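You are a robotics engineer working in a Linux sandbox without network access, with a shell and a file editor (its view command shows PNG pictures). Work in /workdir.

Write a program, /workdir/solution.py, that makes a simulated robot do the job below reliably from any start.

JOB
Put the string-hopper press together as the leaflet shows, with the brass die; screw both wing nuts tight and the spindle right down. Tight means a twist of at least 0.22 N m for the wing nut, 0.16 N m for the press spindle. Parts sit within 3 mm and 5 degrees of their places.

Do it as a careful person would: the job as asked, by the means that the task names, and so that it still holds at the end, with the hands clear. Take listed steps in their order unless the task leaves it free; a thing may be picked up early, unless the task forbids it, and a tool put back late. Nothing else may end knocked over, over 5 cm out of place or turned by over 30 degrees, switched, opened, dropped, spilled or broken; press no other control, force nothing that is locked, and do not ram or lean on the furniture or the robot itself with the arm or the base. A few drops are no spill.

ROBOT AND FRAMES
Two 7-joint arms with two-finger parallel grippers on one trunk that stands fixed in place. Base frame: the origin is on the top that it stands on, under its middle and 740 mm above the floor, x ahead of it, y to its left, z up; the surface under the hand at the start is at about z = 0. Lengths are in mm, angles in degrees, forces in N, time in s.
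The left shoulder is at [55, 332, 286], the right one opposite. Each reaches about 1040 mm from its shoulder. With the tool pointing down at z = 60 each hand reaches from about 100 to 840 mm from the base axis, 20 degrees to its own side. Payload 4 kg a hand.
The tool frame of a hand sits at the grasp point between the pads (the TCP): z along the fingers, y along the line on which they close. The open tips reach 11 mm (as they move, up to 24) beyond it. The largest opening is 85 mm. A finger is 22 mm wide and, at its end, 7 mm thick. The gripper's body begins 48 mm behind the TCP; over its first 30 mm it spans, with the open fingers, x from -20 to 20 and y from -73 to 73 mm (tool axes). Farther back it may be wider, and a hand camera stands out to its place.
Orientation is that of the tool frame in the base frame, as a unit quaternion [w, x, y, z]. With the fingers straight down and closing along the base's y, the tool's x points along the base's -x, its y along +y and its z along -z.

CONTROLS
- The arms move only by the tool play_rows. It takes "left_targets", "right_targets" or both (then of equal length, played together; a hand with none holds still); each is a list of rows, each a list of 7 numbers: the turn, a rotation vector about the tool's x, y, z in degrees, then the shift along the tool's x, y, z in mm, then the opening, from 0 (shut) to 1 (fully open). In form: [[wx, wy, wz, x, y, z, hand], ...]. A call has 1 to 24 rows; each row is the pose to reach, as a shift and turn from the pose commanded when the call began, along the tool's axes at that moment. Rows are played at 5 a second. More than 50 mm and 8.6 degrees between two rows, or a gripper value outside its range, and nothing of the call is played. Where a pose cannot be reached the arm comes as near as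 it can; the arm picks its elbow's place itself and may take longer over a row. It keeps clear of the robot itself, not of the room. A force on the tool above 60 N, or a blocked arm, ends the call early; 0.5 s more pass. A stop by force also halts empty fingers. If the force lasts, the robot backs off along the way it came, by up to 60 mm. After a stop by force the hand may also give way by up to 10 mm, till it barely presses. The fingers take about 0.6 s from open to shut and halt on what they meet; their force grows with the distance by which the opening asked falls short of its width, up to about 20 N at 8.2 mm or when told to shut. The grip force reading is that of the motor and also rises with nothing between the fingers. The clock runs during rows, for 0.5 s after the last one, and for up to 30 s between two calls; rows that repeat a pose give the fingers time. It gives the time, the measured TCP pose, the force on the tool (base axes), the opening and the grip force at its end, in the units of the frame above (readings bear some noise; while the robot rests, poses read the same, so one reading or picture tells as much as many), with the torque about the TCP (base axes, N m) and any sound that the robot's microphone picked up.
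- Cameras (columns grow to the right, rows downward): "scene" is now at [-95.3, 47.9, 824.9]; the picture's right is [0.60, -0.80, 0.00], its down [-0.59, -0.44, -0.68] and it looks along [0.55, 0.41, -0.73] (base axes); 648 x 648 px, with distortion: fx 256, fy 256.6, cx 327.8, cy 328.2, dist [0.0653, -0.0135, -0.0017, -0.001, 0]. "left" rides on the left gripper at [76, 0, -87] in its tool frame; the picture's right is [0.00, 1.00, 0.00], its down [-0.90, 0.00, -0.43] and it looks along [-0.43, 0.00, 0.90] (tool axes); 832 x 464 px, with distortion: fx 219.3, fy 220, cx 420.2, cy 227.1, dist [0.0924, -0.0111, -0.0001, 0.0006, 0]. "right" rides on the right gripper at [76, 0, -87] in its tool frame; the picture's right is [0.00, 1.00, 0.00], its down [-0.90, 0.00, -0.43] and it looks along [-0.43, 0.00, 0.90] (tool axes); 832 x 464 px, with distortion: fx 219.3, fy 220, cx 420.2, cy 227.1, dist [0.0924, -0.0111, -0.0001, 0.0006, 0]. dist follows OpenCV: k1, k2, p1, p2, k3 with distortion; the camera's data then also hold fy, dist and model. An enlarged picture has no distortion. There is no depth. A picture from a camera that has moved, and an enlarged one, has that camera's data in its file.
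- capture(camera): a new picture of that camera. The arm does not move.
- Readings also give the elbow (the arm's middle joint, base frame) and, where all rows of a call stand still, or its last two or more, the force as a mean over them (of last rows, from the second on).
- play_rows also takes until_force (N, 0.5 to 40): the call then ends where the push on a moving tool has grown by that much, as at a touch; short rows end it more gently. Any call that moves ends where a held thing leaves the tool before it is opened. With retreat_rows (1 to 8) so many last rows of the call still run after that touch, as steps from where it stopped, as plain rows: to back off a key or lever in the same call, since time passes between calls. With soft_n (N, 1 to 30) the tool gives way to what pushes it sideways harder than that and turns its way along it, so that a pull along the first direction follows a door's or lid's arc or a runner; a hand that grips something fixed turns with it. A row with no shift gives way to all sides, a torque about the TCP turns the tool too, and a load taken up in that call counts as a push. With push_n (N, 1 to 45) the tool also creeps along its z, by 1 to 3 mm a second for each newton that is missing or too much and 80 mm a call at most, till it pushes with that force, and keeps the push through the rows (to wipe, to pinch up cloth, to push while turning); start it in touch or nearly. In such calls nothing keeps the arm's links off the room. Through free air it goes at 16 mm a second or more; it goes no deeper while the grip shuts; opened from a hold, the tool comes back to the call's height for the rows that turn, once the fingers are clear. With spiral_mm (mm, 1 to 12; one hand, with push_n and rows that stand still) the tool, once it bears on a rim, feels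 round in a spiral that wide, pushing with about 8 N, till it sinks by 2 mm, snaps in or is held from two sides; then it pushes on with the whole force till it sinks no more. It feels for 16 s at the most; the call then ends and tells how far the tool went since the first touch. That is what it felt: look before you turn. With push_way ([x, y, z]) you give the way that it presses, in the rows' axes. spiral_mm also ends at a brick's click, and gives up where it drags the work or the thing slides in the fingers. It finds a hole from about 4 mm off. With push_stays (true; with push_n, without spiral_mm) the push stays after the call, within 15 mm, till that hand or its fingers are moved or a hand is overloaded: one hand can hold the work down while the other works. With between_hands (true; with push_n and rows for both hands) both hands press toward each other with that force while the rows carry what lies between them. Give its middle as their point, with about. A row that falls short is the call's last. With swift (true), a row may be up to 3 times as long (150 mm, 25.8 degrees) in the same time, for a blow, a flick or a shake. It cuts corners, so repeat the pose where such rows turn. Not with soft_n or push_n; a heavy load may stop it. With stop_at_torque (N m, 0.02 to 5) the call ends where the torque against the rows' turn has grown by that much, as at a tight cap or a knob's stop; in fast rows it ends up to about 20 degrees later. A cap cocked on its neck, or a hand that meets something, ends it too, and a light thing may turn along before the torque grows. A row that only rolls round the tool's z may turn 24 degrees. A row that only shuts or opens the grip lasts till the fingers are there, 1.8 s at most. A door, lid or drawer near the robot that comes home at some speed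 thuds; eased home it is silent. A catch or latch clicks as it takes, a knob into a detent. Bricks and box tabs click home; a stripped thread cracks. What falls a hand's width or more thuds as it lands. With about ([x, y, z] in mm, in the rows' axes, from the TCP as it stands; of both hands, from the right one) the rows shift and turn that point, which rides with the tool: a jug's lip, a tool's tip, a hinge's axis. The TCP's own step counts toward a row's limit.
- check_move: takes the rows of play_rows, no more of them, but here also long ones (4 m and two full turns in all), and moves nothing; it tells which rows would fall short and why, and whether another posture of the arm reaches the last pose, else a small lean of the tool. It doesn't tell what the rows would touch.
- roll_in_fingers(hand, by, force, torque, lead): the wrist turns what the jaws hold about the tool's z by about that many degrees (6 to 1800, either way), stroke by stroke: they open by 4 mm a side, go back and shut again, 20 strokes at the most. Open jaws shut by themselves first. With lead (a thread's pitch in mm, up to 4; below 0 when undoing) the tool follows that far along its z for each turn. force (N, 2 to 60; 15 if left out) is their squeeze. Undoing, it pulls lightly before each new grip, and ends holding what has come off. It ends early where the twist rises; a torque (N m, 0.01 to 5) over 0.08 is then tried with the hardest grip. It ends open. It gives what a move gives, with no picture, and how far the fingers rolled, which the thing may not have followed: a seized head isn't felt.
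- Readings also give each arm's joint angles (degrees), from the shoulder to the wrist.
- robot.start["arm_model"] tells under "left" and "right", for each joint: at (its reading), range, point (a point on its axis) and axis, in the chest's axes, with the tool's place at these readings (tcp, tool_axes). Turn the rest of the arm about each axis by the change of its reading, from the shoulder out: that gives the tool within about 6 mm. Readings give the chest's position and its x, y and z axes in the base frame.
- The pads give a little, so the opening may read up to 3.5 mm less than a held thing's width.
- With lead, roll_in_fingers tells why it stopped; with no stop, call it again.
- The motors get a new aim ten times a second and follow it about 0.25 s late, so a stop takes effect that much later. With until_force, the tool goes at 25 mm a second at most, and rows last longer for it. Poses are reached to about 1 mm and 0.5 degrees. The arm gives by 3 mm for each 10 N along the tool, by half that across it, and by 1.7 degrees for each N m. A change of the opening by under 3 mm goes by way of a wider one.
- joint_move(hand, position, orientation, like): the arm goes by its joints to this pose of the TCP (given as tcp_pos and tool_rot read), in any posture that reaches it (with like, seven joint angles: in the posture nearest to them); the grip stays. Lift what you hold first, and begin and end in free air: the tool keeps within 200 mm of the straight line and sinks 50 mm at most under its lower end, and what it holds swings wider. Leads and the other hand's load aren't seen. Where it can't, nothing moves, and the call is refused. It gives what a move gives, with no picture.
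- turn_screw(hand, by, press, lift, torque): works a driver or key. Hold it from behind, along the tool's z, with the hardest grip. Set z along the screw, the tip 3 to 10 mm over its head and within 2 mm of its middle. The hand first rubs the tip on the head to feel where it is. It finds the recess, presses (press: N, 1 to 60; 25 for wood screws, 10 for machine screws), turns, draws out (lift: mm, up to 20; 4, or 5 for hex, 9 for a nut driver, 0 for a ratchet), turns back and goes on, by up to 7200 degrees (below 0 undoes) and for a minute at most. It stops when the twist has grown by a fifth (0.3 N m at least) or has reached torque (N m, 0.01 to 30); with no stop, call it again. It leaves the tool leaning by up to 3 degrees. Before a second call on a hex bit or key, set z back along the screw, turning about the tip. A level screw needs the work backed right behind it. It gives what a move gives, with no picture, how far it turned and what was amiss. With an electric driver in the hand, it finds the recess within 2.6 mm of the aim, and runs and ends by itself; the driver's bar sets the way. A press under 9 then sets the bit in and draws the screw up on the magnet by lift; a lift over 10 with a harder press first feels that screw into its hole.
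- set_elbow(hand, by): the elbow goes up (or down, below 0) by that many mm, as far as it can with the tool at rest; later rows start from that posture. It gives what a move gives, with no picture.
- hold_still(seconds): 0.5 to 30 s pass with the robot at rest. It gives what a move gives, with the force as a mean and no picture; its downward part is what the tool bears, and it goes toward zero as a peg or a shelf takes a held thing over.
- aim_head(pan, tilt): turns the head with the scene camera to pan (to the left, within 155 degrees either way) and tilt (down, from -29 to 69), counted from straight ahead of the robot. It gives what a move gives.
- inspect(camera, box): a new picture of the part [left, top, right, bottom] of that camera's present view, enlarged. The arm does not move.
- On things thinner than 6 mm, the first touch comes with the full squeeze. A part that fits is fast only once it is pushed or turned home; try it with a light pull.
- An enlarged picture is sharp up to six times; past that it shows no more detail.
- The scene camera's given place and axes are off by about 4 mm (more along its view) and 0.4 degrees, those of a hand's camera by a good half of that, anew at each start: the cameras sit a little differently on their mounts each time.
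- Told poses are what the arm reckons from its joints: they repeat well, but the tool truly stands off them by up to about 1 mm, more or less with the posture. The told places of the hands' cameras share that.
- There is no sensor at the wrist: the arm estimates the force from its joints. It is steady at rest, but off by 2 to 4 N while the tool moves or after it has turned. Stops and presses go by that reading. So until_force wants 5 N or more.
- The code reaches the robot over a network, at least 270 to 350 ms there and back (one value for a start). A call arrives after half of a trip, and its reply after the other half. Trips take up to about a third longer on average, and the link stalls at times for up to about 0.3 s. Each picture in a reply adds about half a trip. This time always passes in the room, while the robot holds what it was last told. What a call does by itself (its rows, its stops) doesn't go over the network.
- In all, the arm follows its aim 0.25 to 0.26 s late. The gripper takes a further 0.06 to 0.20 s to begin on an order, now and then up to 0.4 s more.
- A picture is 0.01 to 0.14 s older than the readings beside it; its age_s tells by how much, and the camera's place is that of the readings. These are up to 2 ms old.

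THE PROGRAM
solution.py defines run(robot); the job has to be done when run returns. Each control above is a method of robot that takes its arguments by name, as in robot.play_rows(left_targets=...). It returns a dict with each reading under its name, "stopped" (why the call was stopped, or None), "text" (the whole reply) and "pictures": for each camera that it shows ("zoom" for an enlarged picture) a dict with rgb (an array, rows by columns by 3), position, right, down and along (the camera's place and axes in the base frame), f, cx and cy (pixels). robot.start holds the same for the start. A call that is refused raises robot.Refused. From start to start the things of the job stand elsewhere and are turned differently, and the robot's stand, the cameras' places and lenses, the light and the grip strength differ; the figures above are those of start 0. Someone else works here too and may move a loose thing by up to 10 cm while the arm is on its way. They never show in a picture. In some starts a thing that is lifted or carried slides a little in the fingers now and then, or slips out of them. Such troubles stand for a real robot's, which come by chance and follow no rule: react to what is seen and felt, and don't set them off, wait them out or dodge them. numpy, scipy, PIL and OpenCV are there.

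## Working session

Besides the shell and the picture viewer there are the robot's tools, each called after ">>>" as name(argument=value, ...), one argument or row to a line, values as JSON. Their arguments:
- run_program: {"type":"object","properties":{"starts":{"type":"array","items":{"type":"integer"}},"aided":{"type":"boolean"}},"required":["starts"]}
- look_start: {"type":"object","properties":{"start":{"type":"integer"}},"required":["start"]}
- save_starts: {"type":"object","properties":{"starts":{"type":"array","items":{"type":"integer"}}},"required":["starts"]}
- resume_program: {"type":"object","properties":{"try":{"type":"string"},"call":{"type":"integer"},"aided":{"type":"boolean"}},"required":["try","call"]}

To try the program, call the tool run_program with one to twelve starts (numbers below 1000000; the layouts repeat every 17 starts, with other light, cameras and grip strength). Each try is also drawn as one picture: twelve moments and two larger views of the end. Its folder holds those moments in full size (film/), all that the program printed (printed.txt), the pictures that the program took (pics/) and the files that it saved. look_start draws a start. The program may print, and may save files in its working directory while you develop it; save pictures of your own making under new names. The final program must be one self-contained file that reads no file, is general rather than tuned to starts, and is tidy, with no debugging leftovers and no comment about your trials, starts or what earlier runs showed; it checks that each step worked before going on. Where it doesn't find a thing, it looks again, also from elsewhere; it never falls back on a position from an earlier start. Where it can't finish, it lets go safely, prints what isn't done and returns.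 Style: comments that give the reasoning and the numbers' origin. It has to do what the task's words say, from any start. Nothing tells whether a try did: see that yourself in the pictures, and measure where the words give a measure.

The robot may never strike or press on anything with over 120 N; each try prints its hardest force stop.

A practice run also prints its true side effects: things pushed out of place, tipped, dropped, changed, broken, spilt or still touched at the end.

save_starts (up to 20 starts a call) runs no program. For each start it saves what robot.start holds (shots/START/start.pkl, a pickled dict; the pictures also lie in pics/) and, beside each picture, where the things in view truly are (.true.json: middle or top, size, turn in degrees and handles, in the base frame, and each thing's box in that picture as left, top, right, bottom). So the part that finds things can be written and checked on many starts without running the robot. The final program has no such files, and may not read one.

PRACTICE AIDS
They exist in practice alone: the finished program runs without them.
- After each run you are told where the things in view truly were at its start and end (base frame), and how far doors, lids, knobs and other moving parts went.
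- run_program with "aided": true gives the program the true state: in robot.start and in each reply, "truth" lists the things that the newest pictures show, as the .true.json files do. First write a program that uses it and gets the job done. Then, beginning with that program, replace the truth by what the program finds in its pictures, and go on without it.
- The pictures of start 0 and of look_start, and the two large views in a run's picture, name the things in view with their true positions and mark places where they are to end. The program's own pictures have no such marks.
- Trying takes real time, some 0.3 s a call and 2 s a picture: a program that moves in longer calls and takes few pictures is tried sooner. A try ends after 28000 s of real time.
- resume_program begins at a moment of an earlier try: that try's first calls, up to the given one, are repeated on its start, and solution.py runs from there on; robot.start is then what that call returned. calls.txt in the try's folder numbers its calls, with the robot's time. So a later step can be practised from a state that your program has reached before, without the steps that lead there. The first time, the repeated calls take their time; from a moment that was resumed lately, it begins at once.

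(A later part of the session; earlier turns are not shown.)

```bash
cd /workdir && ls && wc -l src/*.py && cat mk.sh && cat src/j_plan.py
```

```text
dev
lay.py
lg.sh
mk.sh
pics
runs
shots
solution.py
src
start0
   90 src/a_geometry.py
  186 src/b_solids.py
   79 src/c_parts.py
  100 src/d_views.py
  217 src/e_finding.py
  197 src/f_arm.py
   51 src/g_camera.py
  120 src/h_things.py
  163 src/i_room.py
  210 src/j_plan.py
  449 src/k_job.py
 1862 total
#!/bin/bash
# usage: mk.sh [until] [try call]
cd /workdir; cat src/*.py dev/harness.py > solution.py
echo "UNTIL=${1:-0}; DROP=${DROP:-0}" >> solution.py
if [ -n "$2" ]; then echo "RESUME=('$2',$3)" >> solution.py; else echo "RESUME=None" >> solution.py; fi
python3 -c "import solution" && python3 -m pyflakes solution.py 2>/dev/null | head
# ---------------------------------------------------------------------------------------------
# Planning: which arm, which grasp, which way through the air.
# ---------------------------------------------------------------------------------------------

HOVER, NEAR = 100.0, 45.0  # how far back from a grasp the hand stops to look
OVER_ENTRY = 25.0  # and how far above the press it holds a part to look
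REGRASP = 5.0  # the cost of setting a part down to take it anew
CARRYING = 0.002  # that of each mm to or from the spot for this
CLOSE_SHAVE = 10.0  # that of a grasp with no air round the hand and half of the fingers' play
BLOCKED_VIEW = 8.0  # that of a pose on the press from which the part's place can't be seen
SAME_AGAIN = 1.0  # that of each earlier try at a pose: what went wrong once may do so again

Move = namedtuple("Move", "arm grasp start goal to_press")  # start and goal: poses of the tool


def effort(arm, poses):
    """About 1 for a tool that leans by 30 degrees; infinite for a pose out of reach."""
    lean = np.degrees(np.arccos(np.clip(-poses[..., 2, 2], -1, 1)))
    one_finger_lower = np.abs(poses[..., 2, 1])
    return (np.maximum(arm.strain(poses), arm.strain(poses @ shift(z=-HOVER))) + arm.parked
            + np.where(lean < 95, lean / 40 + (lean / 60) ** 2, np.inf) + 4 * one_finger_lower)


def crampedness(pose, width, obstacles):
    """0 for a grasp with room to spare; infinite if the hand can't get there or away."""
    pose = shift(z=1.5) @ pose  # the pads may end that near above what the part stands on

    def blocked(play, margin):
        fingers, rest = np.split(hand_room(width + play), [4])
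        beside = max(margin, 0)  # the fingers get their margin at their sides only
        return any(
            lift_needed(shift(z=up) @ pose @ shift(z=-back), boxes, obstacles, air, back < HOVER)
            for back in (0, 15, 30, 50, 75, HOVER)
            for boxes, up, air in ((fingers, 2 * beside, beside), (rest, 0, margin)))

    if blocked(0, 0) or blocked(FINGER_PLAY, 0):
        return np.inf if blocked(FINGER_PLAY / 2, -2) else CLOSE_SHAVE
    return next((cost for margin, cost in ((8, 0), (5, 0.6), (2, 1.2))
                 if not blocked(FINGER_PLAY, margin)), 2)


def easiest_chain(costs):
    """The cheapest way from the first station to the last, as pairs of hold and station, and its
    cost. costs: for each hold, those of taking or leaving the part at each station."""
    from_hold = costs[:, -1]
    for _ in range(4):  # a nut on its head is set down three times, and once more if cornered
        from_station = REGRASP + (costs + from_hold[:, None]).min(0)
        from_station[[0, -1]] = np.inf, 0
        from_hold = (costs + from_station).min(1)
    chain, station = [], 0
    while not chain or 0 < from_station[station] < np.inf:
        hold = (costs[:, station] + from_hold).argmin()
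        chain += [(hold, station), (hold, station := (costs[hold] + from_station).argmin())]
    return chain, (costs[:, 0] + from_hold).min()


class Planner:
    def __init__(self, arms, room):
        self.arms, self.room, self.stand = arms, room, room.things[0]
        self.tried = []  # the poses to which the tool has been sent for the present part

    def stroke_start(self, arm, part, height):
        """A screw's pose from which half a turn keeps the wrist in the middle of its range."""
        axis = place_of(self.stand.pose @ part.seat)
        return shift(*axis + height * Z) @ turn(z=heading(axis - arm.shoulder) + 90)

    def screwing_arm(self, part):
        return min(self.arms, key=lambda arm: effort(
            arm, self.stroke_start(arm, part, 0) @ part.grasps[0].pose) + arm.parked)

    def obstacles(self, part):
        return np.vstack([self.room.obstacles(part), self.room.columns])

    def opening(self, part, pose, width):
        """How wide the fingers may be as they come to a grasp or leave it."""
        tight = crampedness(pose, width, self.obstacles(part)) >= CLOSE_SHAVE
        return width + (FINGER_PLAY / 2 if tight else FINGER_PLAY)

    def view_is_blocked(self, part, grasp, pose):
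        """Whether the camera can't see the part's place as it hovers over the pose: from right
        above, bridge and fingers cover it; or a nut is within 15 mm of the line of sight."""
        entry = apply(self.stand.pose @ part.seat, part.entry * Z)
        eye = apply(pose @ grasp.pose, HAND_CAMERA) + (entry[2] + OVER_ENTRY - pose[2, 3]) * Z
        if part.shape is BRIDGE:
            return length((eye - entry)[:2]) < 40
        nuts = [inverse(other.pose) for other in self.room.things
                if other.mounted and other.shape is NUT]
        return any(NUT.hides(apply(into, [entry]), apply(into, eye), 15)[0] for into in nuts)

    def stations(self, part, obstacles):
        """Where the part is, where it could be set down, and its place on the press; each with
        all the poses that come to the same."""
        spots = [spot for arm in self.arms for spot in self.room.free_spots(part, arm.shoulder)]
        ways = [pose @ BOTH_SIDES for rest in part.steady_rests for pose in HEADINGS @ rest]
        if not part.shape.period:
            ways[:len(HEADINGS)] = [part.rests[0] @ part.symmetries]
        taken, outline = KDTree(obstacles[:, :2]), spread_out(part.shape.points, 60)
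        on_table = [spot @ way for spot in spots for way in ways
                    if taken.query(apply(spot @ way[0], outline)[:, :2])[0].min() > 10]
        turns = HEADINGS if part.pitch else part.symmetries
        on_press = [self.stand.pose @ part.seat @ shift(z=height) @ turns
                    for height in sorted({part.loose, part.guided})]
        return [part.pose @ part.symmetries, *on_table, np.vstack(on_press)]

    def next_move(self, part, held=None, more_grasps=()):
        """The first of the moves that take the part onto the press most easily. There are several
        if it has to be set down and taken anew. held: the arm and the grasp that have it now."""
        holds = [held] if held else []
        holds += itertools.product(self.arms, [*part.grasps, *more_grasps])
        obstacles = self.obstacles(part)
        stations = self.stations(part, obstacles)
        poses, ends = np.vstack(stations), np.cumsum([0, *map(len, stations)])
        costs = np.array([self.rough_costs(part, *hold, poses, ends[-2]) for hold in holds])
        tested = np.zeros(costs.shape, int)
        if held:
            costs[:, :ends[1]], costs[0, 0], tested[0, 0] = np.inf, 0, 2
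        # The slow tests, for room and then by asking the robot, are made only on the best so far.
        while True:
            chain, total = easiest_chain(np.minimum.reduceat(costs, ends[:-1], axis=1))
            if total == np.inf and not held and not more_grasps:
                return self.next_move(part, more_grasps=makeshift_grasps(part))
            if total == np.inf:
                raise NoWay("the hands find no way to move it")
            links = [(hold, ends[k] + costs[hold, ends[k]:ends[k + 1]].argmin())
                     for hold, k in chain]
            link = min(links[-1:] + links, key=tested.__getitem__)
            arm, grasp = holds[link[0]]
            tool = poses[link[1]] @ grasp.pose
            if tested[link] == 2:
                arm, grasp = holds[links[0][0]]
                return Move(arm, grasp, *(poses[i] @ grasp.pose for _, i in links[:2]),
                            links[1][1] >= ends[-2])
            if tested[link] == 0:
                costs[link] += crampedness(tool, grasp.width, obstacles)
                costs[link] += SAME_AGAIN * sum(within(old, tool, 15, 20) for old in self.tried)
                if link[1] >= ends[-2] and self.view_is_blocked(part, grasp, poses[link[1]]):
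                    costs[link] += BLOCKED_VIEW
            elif arm.refuses(tool):
                costs[link] = np.inf
            tested[link] += 1

    @staticmethod
    def rough_costs(part, arm, grasp, poses, first_on_press):
        """The cost of holding the part like this in each pose, with only the table in the way."""
        tools = poses @ grasp.pose
        lowest = (tools[:, 2, :3] @ np.vstack(corners_of(hand_room(grasp.width))).T).min(1)
        costs = np.where(lowest + tools[:, 2, 3] < -3, np.inf, effort(arm, tools) + grasp.cost / 2)
        costs += CARRYING * length(place_of(poses) - place_of(part.pose))
        on_press = slice(first_on_press, None)
        if grasp.cost == MAKESHIFT:  # it is set down as nearly as can be the way that it lay
            level = poses[:, 2, :3] @ part.pose[2, :3]
            nearest = level[len(part.symmetries):first_on_press].max(initial=0)
            costs[level < nearest - 0.01] = np.inf
            costs[1:len(part.symmetries)] = costs[on_press] = np.inf
        elif part.shape is NUT:
            # A nut gets half a turn before it is let go, so the tool has to be on its axis and
            # the wrist wound back.
            wound_back = np.abs(arm.postures(tools[on_press])[:, 5] + 90) < 8
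            on_axis = any(within(way, grasp.pose, 5, 12) for way in HEADINGS @ part.grasps[0].pose)
            costs[on_press] += np.where(wound_back & on_axis, 0, np.inf)
        else:
            # A part let go early has to slide in by itself; a finger under it would tip it.
            early = poses[on_press, 2, 3] > poses[first_on_press, 2, 3] + 1
            costs[on_press] += np.where(early, 1.5 if abs(grasp.pose[2, 1]) < 0.5 else np.inf, 0)
        return costs

    def ways(self, arm, goal, held, grasp):
        """Lists of poses that lead up, across and down to the goal, the lowest and straightest
        first. What is held is carried low and over the table, in case it slips."""
        obstacles, bodies = self.room.obstacles(held), [(np.eye(4), hand_room(arm.width))]
        if held:
            bodies.append((inverse(grasp.pose), held.shape.box))

        def lift(pose, margin, floor=0):
            return max(max(lift_needed(pose @ frame, boxes, obstacles, margin),
                           floor - apply(pose @ frame, corners_of(boxes))[..., 2].min())
                       for frame, boxes in bodies)

        def way_by(via, floor):
            legs = [straight] if via is None else [arm.between(start, via), arm.between(via, goal)]
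            poses = np.vstack(legs)
            out = poses[:, :2, 3] - arm.shoulder[:2]
            # This far from its column, the hand may turn freely even with the bridge in it.
            poses[:, :2, 3] += unit(out) * np.maximum(180 - length(out), 0)[:, None]
            poses[:, 2, 3] = min(start[2, 3], goal[2, 3])
            lifts = np.array([lift(pose, 18, floor) for pose in poses])  # over half a step of air
            rising, falling = np.maximum.accumulate(lifts), np.maximum.accumulate(lifts[::-1])[::-1]
            # Each height is reached a step early and kept a step longer, so that no corner is cut.
            poses[:, 2, 3] += np.minimum([*rising[1:], rising[-1]], [falling[0], *falling[:-1]])
            return np.array([start, *poses, goal])

        def risk(way):
            """How far the part would fall, summed along the way. It would roll some 30 mm, and
            the floor is 740 further down. Of ways that are alike in this, an easy one is best."""
            places = place_of(way)
            over_edge = 1 / (1 + np.exp(self.room.on_table(places) / 30))
            falls = places[:, 2] + 740 * over_edge + 20 * arm.strain(way)
            return length(np.diff(places, axis=0)).clip(1) @ (falls[1:] + falls[:-1])

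        # Lower than the press's ring, the hand may have to back out from under something first.
        backs = [shift(z=4) @ arm.pose @ shift(z=-back) for back in np.linspace(0, HOVER, 6)]
        free = (pose for pose in backs if lift(pose, -2) <= 0)
        start = next(free, arm.pose) if arm.pose[2, 3] < 90 else arm.pose
        straight = arm.between(start, goal)
        detours = [shift(*150 * way[:3, 0]) @ straight[len(straight) // 2] for way in HEADINGS[::4]]
        for floor in (35 if held else 100, 160, 280):
            ways = (way_by(via, floor) for via in (None, *detours))
            yield from sorted(ways, key=risk) if held else ways
```

```bash
cd /workdir && cat src/k_job.py src/i_room.py
```

```text
# ---------------------------------------------------------------------------------------------
# The job.
# ---------------------------------------------------------------------------------------------

SAFE_HEIGHT = 360.0  # of the TCP: as high as the hands start, and well above the leaflets
PARK_HEIGHT = 420.0
TOUCH = 6.0  # N; the force reading is off by up to 4
# N m. The torque reading drifts by up to 0.3 as the wrist turns, so less can't be felt, and that
# much comes on top of the 0.22 that the job asks. From about 1 on, the whole press would turn.
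SNUG, TIGHT = 0.4, 0.6
SEEN_TOO_HIGH = 4.5  # pictures tell a height within 3 mm; a part caught on a rim is 6 or more up


class Job:
    def __init__(self, robot, things):
        self.robot, self.things, self.stand = robot, things, things[0]
        self.arms = [Arm(robot, "left"), Arm(robot, "right")]
        self.cameras = {arm: HandCamera(arm) for arm in self.arms}
        self.stand.pose = self.spot_stand()
        self.arms.sort(key=lambda arm: length(arm.shoulder - place_of(self.stand.pose)))
        self.room = Room(things, [arm.shoulder for arm in self.arms])
        self.planner = Planner(self.arms, self.room)
        self.arm = self.arms[0]  # one arm works at a time, if it can the one nearer to the stand
        self.held = self.grasp = self.picked_at = None

    @property
    def camera(self):
        return self.cameras[self.arm]

    def park(self, arm):
        """The far arm is out of the way straight ahead; the near one turns to its outer side."""
        aside = 80 * np.sign(arm.shoulder[1]) if arm is self.arms[0] else 0
        arm.cross_over(arm.over(arm.shoulder + apply(turn(z=aside), X), PARK_HEIGHT))
        arm.parked = True

    def change_to(self, arm):
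        """Parks the working arm and brings this one over the press."""
        if arm is not self.arm:
            self.fly(self.arm.over(place_of(self.arm.pose), SAFE_HEIGHT))
            self.park(self.arm)
            self.arm, arm.parked = arm, False
            for pose in self.viewpoints(self.stand, 150, SAFE_HEIGHT, 180):
                arm.cross_over(pose)
                self.camera.measure_mount()
                if self.camera.measured:
                    break

    # Looking.

    def spot_stand(self):
        """Roughly where the stand is, by its colour. An arm may hide it, so all three cameras
        look, and if need be again with the head and both arms turned to other sides."""
        pictures, ahead = self.robot.start["pictures"], self.robot.start["head pan, tilt"][0]
        pose, score = None, 0.5  # reddish wood and the leaflet's drawings come up to that
        for pan in (None, *sorted((0, 45, -45, 90, -90), key=lambda pan: abs(pan - ahead))):
            if pan is not None:
                self.robot.aim_head(pan=pan, tilt=55)
                for arm in sorted(self.arms, key=lambda arm: -pan * arm.shoulder[1]):  # outer first
                    arm.cross_over(arm.over(arm.shoulder + 330 * turn(z=pan)[:3, 0], PARK_HEIGHT))
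                pictures = {name: self.robot.capture(camera=name)["pictures"][name]
                            for name in ("scene", "left", "right")}
            views = [camera.view_of(pictures[arm.side]) for arm, camera in self.cameras.items()]
            for view in (View(pictures["scene"], told_camera(pictures["scene"])), *views):
                poses, scores = guesses(STAND, np.eye(4), view, (0, 0), 1000)
                if len(scores) and scores[0] > score:
                    pose, score = poses[0], scores[0]
            if score > 0.65:  # in plain view it scores about 0.8
                break
        if pose is None:
            raise Lost("the stand is nowhere to be seen")
        return pose

    def viewpoints(self, thing, radius, height, first=45):
        """Four poses round the thing; the angle of the first counts from its far side."""
        middle = place_of(thing.pose)
        angles = heading(middle - self.arm.shoulder) + first + np.arange(0, 360, 90)
        return [self.arm.over(middle + apply(turn(z=a), radius * X), height) for a in angles]

    def survey(self):
        """Gets the other arm out of the way and looks at the table from all round the stand."""
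        self.park(self.arms[1])
        for pose in self.viewpoints(self.stand, 230, SAFE_HEIGHT):
            self.arm.cross_over(pose)
            self.camera.measure_mount()
            views = []
            for aside in (shift(y=50), shift(-50), shift()):  # both ways, so that every edge shifts
                self.arm.go([pose @ aside], leeway=60)
                self.arm.settle()
                views.append(self.camera.wide())
            self.room.cloud = np.vstack([self.room.cloud, edge_points(views[2], views[:2])])
            for thing in self.things:
                if not thing.found:
                    self.scan(thing, views[2])
        self.room.sift_cloud()
        if self.room.is_low_round(self.arm.shoulder):
            self.arm.flattest = FLAT_ARM

    def recognise(self, thing, point, expected=()):
        """Whether an enlarged picture shows the thing near the point, in one of the expected
        poses or at rest; if so, its pose is noted."""
        shape, others = self.room.shape_and_others(thing)
        view = self.camera.close_up(point, length(shape.points - coloured_middle(shape)).max() + 15)

        def at_rest(kind, rest):
            covers = [other for other in others if kind is shape or other[0] is not kind]
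            return [fit for fit in sightings(kind, rest, view, point, covers)
                    if fit.seen > MOSTLY_SEEN]

        def is_its_twin(fit):
            return any(length(apply(fit.pose, shape.middle) - apply(pose, shape.middle)) <= 15
                       for other, pose in others if other is shape)

        # Most credit goes to its having stayed, less to its place on the press or its usual rest,
        # and least to its having fallen over or leaning.
        fits = [fitted(shape, pose, view, [1.5, 1.5, 2, 1, 1, 5], others) for pose in expected]
        fits = [credited(fit, 1.3) for fit in fits if fit.seen > 0.2]
        if thing.found:
            stayed = fitted(shape, thing.pose, view, [1, 1, 0.7, 0.7, 0.7, 1.5], others)
            fits.append(credited(stayed, 1.8, 0.1))
        rival = max((fit.match - 0.1 for kind in LOOK_ALIKES.get(shape, ())
                     for fit in at_rest(kind, np.eye(4))), default=0)
        for level, rest in itertools.product(self.room.levels(thing, point), thing.rests):
            fits += [credited(fit, 1.35 if rest is thing.rests[0] else 1.15)
                     for fit in at_rest(shape, shift(z=level) @ rest) if fit.match > rival]
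        fits = [fit for fit in fits if not is_its_twin(fit)
                and not (shape is BRIDGE and lacks_boss(fit.pose, view, others))]
        if not fits:
            return False
        best = best_proven(fits)
        for _ in range(2):
            doubt = 0.3 if shape.foot(best.pose) > 60 else 0.15  # on the press it may sit on a rim
            if -doubt < best.match - thing.least_match < 0.15 or best.pose[2, 2] < -0.9:
                leaning = leaning_sightings(shape, best.pose, thing.rests[0], view, others)
                best = best_proven([best, *(credited(fit, 1.1) for fit in leaning)])
        least_proof = 4 * shape.radius * (thing.least_match - CHANCE_MATCH)  # of half its outline
        if best.match < thing.least_match or best.proof < least_proof:
            return False
        self.room.place(thing, best.pose)
        return True

    def scan(self, thing, view):
        """Whether one of the likeliest patches of colour in the view turns out to be the thing.
        One that has gone missing may have fallen over, and is sought harder."""
        shape, others = self.room.shape_and_others(thing)
        rests, patches = (thing.rests[:1], 3) if thing.pose is None else (thing.rests[:2], 5)
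        poses, scores = map(np.concatenate, zip(*(
            guesses(shape, rest, view, place_of(self.stand.pose), 500, others) for rest in rests)))
        poses = poses[np.argsort(-scores)[:np.sum(scores > 0.3)]]
        points = (apply(poses[i], coloured_middle(shape))
                  for i in distinct(shape, poses, shape.radius))
        points = (p for p in points if not self.room.screens(view.eye, p, min(shape.radius, 40)))
        return any(self.recognise(thing, point) for point in itertools.islice(points, patches))

    def look_at(self, thing):
        """Whether the thing is about where it is taken to be, or has sunk from there into place."""
        self.arm.settle()
        poses, seat = [thing.pose], self.stand.pose @ thing.seat
        if thing is not self.stand and length((place_of(thing.pose) - place_of(seat))[:2]) < 25:
            poses += [seat @ shift(z=height) @ turned for height in sorted({0, thing.loose})
                      for turned in HEADINGS[:12 if thing.pitch else 1]]
        thing.found = self.recognise(thing, apply(poses[-1], coloured_middle(thing.shape)), poses)
        return thing.found

    def search(self, thing, misses):
        """Looks for a thing from here, from round its last place, from round the stand, and then
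        with the other hand's camera. Since a view may mislead, each miss starts from a new one."""
        known, arms = thing.pose is not None, sorted(self.arms, key=lambda arm: arm.parked)
        for arm in arms[:1] if self.held else arms:
            self.change_to(arm)
            poses = [*self.viewpoints(self.stand, 280, 300, 0),
                     *self.viewpoints(self.stand, 200, SAFE_HEIGHT)]
            if known:
                poses[:0] = None, *self.viewpoints(thing, 130, 250 + thing.pose[2, 3] / 2, 180)
            first = max(misses - 1, 0) % len(poses)
            for pose in poses[first:] + poses[:first]:
                with suppress(NoWay):
                    if pose is not None:
                        self.fly(pose)
                        self.arm.grip(0 if self.held else FULLY_OPEN)
                    if (known and self.look_at(thing)) or self.scan(thing, self.camera.wide()):
                        return
        raise Lost(f"the {thing.name} is nowhere to be seen")

    def measure_stand(self, point, radius):
        """Puts the stand's pose right, most exactly at this point of it, by a look at so many mm
        round that point."""
        shape, others = self.room.shape_and_others(self.stand)
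        if self.held:
            others.append((self.held.shape, self.arm.pose @ inverse(self.grasp.pose)))
        middle = apply(self.stand.pose, point)
        # It stands upright, but seems to lean by as much as the camera's told axes are off.
        fit = refitted(shape, self.stand.pose, self.camera.close_up(middle, radius),
                       [0.8, 0.8, 0.5, 0.3, 0.3, 0.4], [4, 4, 0.5, 0.3, 0.3, 3],
                       others, shift(*middle))
        if fit.match < self.stand.least_match:
            self.stand.found = False
            raise Trouble("the stand is not where it was")
        upright = turn(z=heading(fit.pose[:, 0]))
        self.room.place(self.stand, shift(*apply(fit.pose, point)) @ upright @ shift(*-point))

    def measure_grasp(self):
        """Finds how the held part sits between the fingers, where it may have slid and swung."""
        shape, pose = self.held.shape, self.arm.pose @ inverse(self.grasp.pose)
        view = self.camera.close_up(apply(pose, shape.points), 5)
        pads = self.arm.pose @ shift(z=tips_ahead(self.grasp.width) - 7)
        fit = refitted(shape, pose, view, [0.4, 0.3, 0.4, 0.7, 1, 0.7], [3, 0.5, 3, 2, 10, 2],
                       frame=pads)
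        if fit.match < self.held.least_match - 0.1 and fit.seen > 0.4:
            raise Trouble("it has shifted in the fingers")
        self.grasp = self.grasp._replace(pose=inverse(fit.pose) @ self.arm.pose)

    def height_on_press(self, part):
        """How far above its seat the part is seen to stand; infinite if beside it or askew."""
        pose = inverse(self.stand.pose @ part.seat) @ part.pose
        slack = 15 if part.turned else 5  # mm and degrees; what is on its thread can only seem off
        aside, askew = length(apply(pose, part.shape.middle)[:2]), angle_between(pose[:3, 2], Z)
        return pose[2, 3] if max(aside, askew, -pose[2, 3]) < slack else np.inf

    # Handling.

    def fly(self, goal):
        """Takes the hand through the air to the goal."""
        self.arm.raise_elbow()
        for way in self.planner.ways(self.arm, goal, self.held, self.grasp):
            if self.arm.can_follow(way):
                return self.arm.travel(way, mm=30 if self.held else 40)
        raise NoWay("the arm finds no way there")

    def fly_before(self, pose, stop):
        """Flies to a stop before a planned pose, which is not planned again if there is no way."""
        try:
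            self.fly(stop)
        except NoWay:
            self.arm.refused.append(pose)
            raise
        self.planner.tried.append(pose)

    def pick(self, part, grasp, pose):
        """Comes to the pose in two steps, each after a new look, and closes the fingers."""
        self.fly_before(pose, pose @ shift(z=-HOVER))
        for back, how in ((NEAR, {"mm": 20}), (0, {"mm": 5, "until_force": 2 * TOUCH})):
            # The same grasp comes every 15 degrees round a round part, so one is within 7.5.
            same = self.look_at(part) and [new for new in part.pose @ part.symmetries @ grasp.pose
                                           if within(new, pose, 8, 7.6)]
            if not same:
                raise Trouble("it is not where it was")
            pose = same[0]
            self.arm.go([pose @ shift(z=-back - NEAR), pose @ shift(z=-back)],
                        opening=self.planner.opening(part, pose, grasp.width), **how)
        self.arm.grip(0)
        self.held, self.grasp = part, grasp._replace(pose=inverse(part.pose) @ self.arm.pose)
        part.found, self.picked_at = False, pose
        if grasp.cost == MAKESHIFT and self.arm.width > 3.5:  # a wing, the thinnest spot, has 3.9
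            self.grasp = self.grasp._replace(width=self.arm.width)
        if not self.still_holding():
            self.let_go()
            raise Trouble("the fingers did not close on it")

    def still_holding(self):
        return abs(self.arm.width - self.grasp.width) < 3

    def let_go(self):
        part, self.held = self.held, None
        part.pose = self.arm.pose @ inverse(self.grasp.pose)
        width = max(self.grasp.width, self.arm.width)
        self.arm.grip(self.planner.opening(part, self.arm.pose, width))
        self.arm.go([self.arm.pose @ shift(z=-NEAR)], mm=15)

    def lower(self, pose):
        """Goes down toward the pose until the held part touches."""
        stopped = self.arm.move([pose], mm=2.5, until_force=TOUCH)
        if not self.still_holding():
            raise Trouble(stopped or "it slipped out")

    def put(self, part):
< truncated lines 276-323 >
...topped and "torque" not in stopped:
            raise Trouble(stopped)
        return (heading(start[:, 0]) - heading(self.arm.pose[:, 0]) + 90) % 360 - 90, bool(stopped)

    def start_thread(self, nut):
        """Gives the held nut half a turn and tries with a light pull whether it has caught."""
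        turned, _ = self.stroke(nut, self.grasp, 180)
        if not self.arm.move([shift(z=6) @ self.arm.aim], mm=1, until_force=TOUCH):
            raise Trouble("its thread did not catch")
        nut.turned = turned

    def screw_down(self, part):
        """Turns a part that stands on its thread, half a turn to each grip, until it is tight."""
        grasp, opening, clear = part.grasps[0], 54.0, shift(z=24)  # free of wings and of the handle

        def reckoned_height():
            return max(0, part.loose - part.pitch * part.turned / 360)

        def seen_height():
            self.arm.settle()
            self.measure_stand(apply(part.seat, part.entry * Z), 70)
            return self.height_on_press(part) if self.look_at(part) else np.inf

        def tool_at(angle):
            start = self.planner.stroke_start(self.arm, part, reckoned_height())
            return start @ turn(z=-angle) @ grasp.pose

        at, snug = 180, False
        self.change_to(self.planner.screwing_arm(part))
        self.fly(shift(z=NEAR) @ tool_at(at))
        self.arm.grip(opening)
        if seen_height() > part.loose + SEEN_TOO_HIGH:
            raise Trouble("it does not stand on its thread")
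        angle = heading(tool_at(0)[:, 0]) - heading(part.pose[:, 0])
        for _ in range(50):  # it takes about 13 full strokes
            back = 45 if snug else 12
            angle = (angle + back) % 180 - back  # the part is the same after half a turn
            self.arm.go([*(clear @ tool_at(a) for a in np.linspace(at, angle, 3)), tool_at(angle)],
                        mm=15, degrees=12)
            self.arm.grip(0)
            if self.arm.width < grasp.width - 3:
                raise Trouble("the fingers did not close on it")
            # The fresh grip after a stroke that ended snug tries, slowly, for the full torque.
            turned, stopped = (self.stroke(part, grasp, 50, TIGHT, 3) if snug
                               else self.stroke(part, grasp, max(180 - angle, 30)))
            at = angle = angle + turned
            part.turned += turned
            self.arm.grip(opening)
            if snug and stopped:
                break
            snug = stopped
        else:
            raise Lost(f"the {part.name} does not get tight")
        self.arm.go([shift(z=NEAR) @ self.arm.pose], mm=15)
        part.pose = tool_at(angle) @ inverse(grasp.pose) @ shift(z=-reckoned_height())
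        # It is down if it has had the turns that this takes, or else is seen to be.
        if reckoned_height() > 2 and seen_height() > 2.5:
            raise Trouble("it is stuck before it is down")

    # The whole.

    def mount(self, part):
        """Does what is next for the part as things stand, over and over, until it is in place."""
        misses, self.planner.tried = 0, []
        for _ in range(30):  # two rounds if all goes well, up to six more for each fall
            try:
                for thing in (self.stand, part):
                    if not thing.found and thing is not self.held:
                        self.search(thing, misses)
                if not self.held and self.height_on_press(part) < part.loose + SEEN_TOO_HIGH:
                    if part.pitch:
                        self.screw_down(part)
                    part.mounted, part.seat = True, inverse(self.stand.pose) @ part.pose
                    return
                if not self.held:
                    move = self.planner.next_move(part)
                    if move.arm.parked:
                        self.change_to(move.arm)
                        continue
                    self.pick(part, move.grasp, move.start)
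                    misses = 0
                if misses < 3:
                    self.put(part)
                else:
                    self.set_down(self.picked_at)
            except (Trouble, self.robot.Refused) as trouble:
                print(f"{part.name}: {trouble}; trying again")
                misses, part.found = misses + 1, False
                if not isinstance(trouble, NoWay):
                    self.recover()
        raise Lost(f"the {part.name} would not go into its place")

    def recover(self):
        """Takes note of a part that has fallen, and gets the hand off whatever it has met."""
        self.arm.settle()
        if self.held and not self.still_holding():
            x, y, _ = place_of(self.arm.pose)
            self.held.pose, self.held = shift(x, y) @ self.held.rests[0], None
        if not self.held and self.arm.opening == 0:
            self.arm.grip(self.arm.width + FINGER_PLAY)
        away = shift(z=15) @ self.arm.pose if self.held else self.arm.pose @ shift(z=-30)
        with suppress(Trouble):
            self.arm.go([away], mm=10)

    def finish(self):
        """Leaves nothing in the hand, and the hand clear of everything."""
        if self.held:
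            self.set_down(self.picked_at)
        self.fly(self.arm.over(place_of(self.arm.pose), SAFE_HEIGHT))


def run(robot):
    things, job = things_in_order(), None
    try:
        job = Job(robot, things)
        job.survey()
        for part in things[1:]:
            job.mount(part)
    except (Trouble, Lost, robot.Refused) as reason:
        print(f"Stopped: {reason}")
    try:
        if job:
            job.finish()
    except (Trouble, robot.Refused) as reason:
        print(f"The hand could not be taken clear: {reason}")
    undone = [part.name for part in things[1:] if not part.mounted]
    print("Not done: " + ", ".join(undone) if undone else "The press is put together and tight.")
# ---------------------------------------------------------------------------------------------
# The room: what is in the way.
# ---------------------------------------------------------------------------------------------


def edge_points(view, others):
    """Where the view's edges are in space, from their shift in views taken a little aside."""
    grey, *other_greys = (each.tones().mean(2) for each in (view, *others))
    slopes = (np.int16(125 * cv2.Sobel(grey, -1, *order)) for order in ((1, 0), (0, 1)))
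    edges = cv2.Canny(*slopes, 800 * FAINT_EDGE, 1400 * FAINT_EDGE, L2gradient=True)
    pixels = np.float32(np.argwhere(edges & view.usable)[:, ::-1])
    pixels = pixels[view.rays(pixels)[:, 2] < -0.45]  # flatter rays pass beyond the table
    rays = view.rays(pixels) / -view.rays(pixels)[:, 2:]
    patch = np.float32([*itertools.product((-2, 0, 2), repeat=2),
                        *itertools.product((-1, 1), repeat=2)])

    def pattern(image, middles):
        values = sampled(image, np.float32(middles) + patch[:, None])
        return values - values.mean(0)

    mine = pattern(grey, pixels)
    nearness = np.linspace(1 / 3000, 1 / 140, 100)  # under a pixel from one depth to the next
    misfit, in_sight = np.zeros((2, len(nearness), len(pixels)), np.float32)
    for other, other_grey in zip(others, other_greys):
        for k, near in enumerate(nearness):
            there = other.pixels(view.eye + rays / near)
            theirs, shown = pattern(other_grey, there), sampled(other.usable, there) == 255
            difference = np.sum((mine - theirs) ** 2, 0) / np.sum(mine ** 2 + theirs ** 2, 0)
            misfit[k] += np.where(shown, difference, 0.1) / len(others)
            in_sight[k] += shown
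    best, each = misfit[1:-1].argmin(0) + 1, np.arange(len(pixels))
    before, least, after = (misfit[best + step, each] for step in (-1, 0, 1))
    rival = np.where(np.abs(np.arange(len(nearness))[:, None] - best) > 3, misfit, 9).min(0)
    sure = (in_sight[best, each] == len(others)) & (least < 0.1) & (rival > 2 * least + 0.02)
    best = best + 0.5 * (before - after) / np.maximum(before + after - 2 * least, 1e-6)
    return (view.eye + rays / np.interp(best, range(len(nearness)), nearness)[:, None])[sure]


def in_crowd(points, crowd, count, mm):
    """Whether each point has so many of the crowd that near; false matches come alone."""
    return KDTree(crowd).query(points, count)[0][:, -1] < mm


def lift_needed(pose, boxes, obstacles, margin=0.0, may_pass_under=False):
    """By how much boxes at this pose would have to rise to be clear above the table and the
    obstacles: rows of x, y, z, a margin of their own, and how far they reach down."""
    corners = np.vstack(apply(pose, corners_of(boxes)))
    low, high = corners.min(0), corners.max(0) + [0, 0, np.inf]
    beyond = np.maximum(low - obstacles[:, :3], obstacles[:, :3] - high).max(1)
    near = obstacles[beyond < obstacles[:, 3] + margin]
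    points = apply(inverse(pose), near[:, :3])
    enter, leave = crossings(points, boxes, pose[2, :3], near[:, 3] + margin)
    met = (enter < leave) & ((leave > -near[:, 4:]) | (not may_pass_under))
    return np.max(-enter[met], initial=max(0.0, margin - 1.5 - low[2]))


def as_obstacles(points, margin, depth=0.0):
    return np.column_stack([points, *np.broadcast_arrays(margin, depth, points[:, 0])[:2]])


def hand_room(width):
    """The hand's boxes, with some air round all but the pads."""
    boxes = hand_boxes(width)
    boxes[2:] += [[-2.5], [2.5]]
    return boxes


class Room:
    """The things of the job by their shapes, all else by points on it."""

    def __init__(self, things, shoulders):
        self.things, self.shoulders = things, np.array(shoulders)
        self.cloud = np.zeros((0, 3))  # all points that were seen
        self.clutter = np.zeros((0, 3))  # those that stand for things to keep clear of
        self.table = None  # the borders of a piece of the plane that surely is table
        # The arms stand on columns, which no hand gets over.
        rings = np.vstack(self.shoulders[:, None] + along_circle(52, 200, 8)[:, :3])
        self.columns = as_obstacles(rings, 0, 500)

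    def screens(self, eye, point, radius):
        """Whether what the eye sees toward a thing at the point is really much nearer, as are the
        leaflet's small drawings of the parts. False matches put up to 30 points in the way."""
        ray = point - eye
        share = (self.cloud - eye) @ ray / (ray @ ray)
        aside = length(self.cloud - eye - share[:, None] * ray)
        return np.sum((aside < 0.7 * radius * share) & (share < 0.7)) > 50

    def sift_cloud(self):
        """Picks the points to keep clear of. Where things stand round about, there is table."""
        points = self.cloud[self.cloud[:, 2] > 12]  # lower ones may be print or shadows
        points = points[length(points[:, None, :2] - self.shoulders[:, :2]).min(1) > 75]
        points = points[in_crowd(points, points, 6, 10)]
        points = points[in_crowd(points, points, 16, 40) | (points[:, 2] < 70)]  # high means big
        points = points[np.argsort(-points[:, 2])]  # of each patch of 5 mm, the highest is kept
        self.clutter = points[np.unique(points[:, :2] // 5, axis=0, return_index=True)[1]]
        near = self.clutter[length(self.clutter - place_of(self.things[0].pose)) < 500]
        standing = [self.columns[:, :3], near[in_crowd(near, near, 20, 20)]]
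        for thing in self.things:
            if thing.found:
                self.place(thing, thing.pose)
                standing.append(apply(thing.pose, thing.shape.points))
        self.table = ConvexHull(np.vstack(standing)[:, :2]).equations

    def on_table(self, points):
        """How far each point is inside the borders of what surely is table."""
        return -(points[:, :2] @ self.table[:, :2].T + self.table[:, 2]).max(1)

    def is_low_round(self, shoulder):
        """Whether nothing near the shoulder stands as high as a level upper arm's underside."""
        tall = self.clutter[self.clutter[:, 2] > 210]
        return np.sum(length(tall - shoulder) < 250) < 10

    def levels(self, thing, point):
        """The heights at which the thing may rest near the point: on the table, on the stand's
        plate or, if it has gone missing, on the flat top of what else stands there."""
        yield 0
        if thing.shape is not STAND and length((point - place_of(self.things[0].pose))[:2]) < 130:
            yield PLATE_TOP
        tops = self.clutter[length((self.clutter - point)[:, :2]) < 50, 2]
        flat = len(tops) > 30 and np.ptp(np.percentile(tops, [40, 80])) < 8
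        if flat and thing.pose is not None and not thing.found:
            yield np.median(tops)

    def place(self, thing, pose):
        """Notes where a thing is. Its shape takes the place of the points on it and of strays."""
        thing.pose, thing.found = pose, True
        gaps = thing.shape.distance(apply(inverse(pose), self.clutter))
        stray = (gaps <= 60) & ~in_crowd(self.clutter, self.clutter[gaps > 14], 10, 20)
        self.clutter = self.clutter[(gaps > 14) & ~stray]
        for part in self.things:
            if part.mounted:
                part.pose = self.things[0].pose @ part.seat

    def shape_and_others(self, thing):
        """What to look for, and the shapes and poses of what may cover it."""
        bridged = thing.shape is STAND and any(p.mounted and p.shape is BRIDGE for p in self.things)
        others = [(other.shape, other.pose) for other in self.things
                  if other.found and other is not thing and not (bridged and other.shape is BRIDGE)]
        return STAND_AND_BRIDGE if bridged else thing.shape, others

    def obstacles(self, but):
        # High points are on sheets that show few of them, and are given a wider berth.
        rows = [as_obstacles(self.clutter, 3 + self.clutter[:, 2] / 15, self.clutter[:, 2])]
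        for thing in self.things:
            if thing.pose is not None and thing is not but:
                margin = 0.3 if thing.mounted or thing.shape is STAND else 2.0
                rows.append(as_obstacles(apply(thing.pose, thing.shape.points), margin))
        return np.vstack(rows)

    def free_spots(self, thing, shoulder):
        """A few places on the table that are roomy and handy for that shoulder's arm."""
        line = np.arange(-360, 361, 20)
        spots = np.stack(np.meshgrid(line, line), -1).reshape(-1, 2) + self.things[0].pose[:2, 3]
        spots = spots[np.abs(length(spots - shoulder[:2]) - 450) < 160]  # for an upright tool
        taken = KDTree(np.vstack([self.obstacles(thing), self.columns])[:, :2])
        free = (np.minimum(taken.query(spots)[0], 2 * self.on_table(spots))
                - min(thing.shape.radius, 45))
        worth = np.minimum(free, 60) - length(spots - thing.pose[:2, 3]) / 10
        best_first = [shift(*spots[i]) for i in np.argsort(-worth) if free[i] > 5]
        poses = np.reshape(best_first, (-1, 4, 4))
        return poses[list(itertools.islice(distinct(thing.shape, poses, 90), 4))]
```

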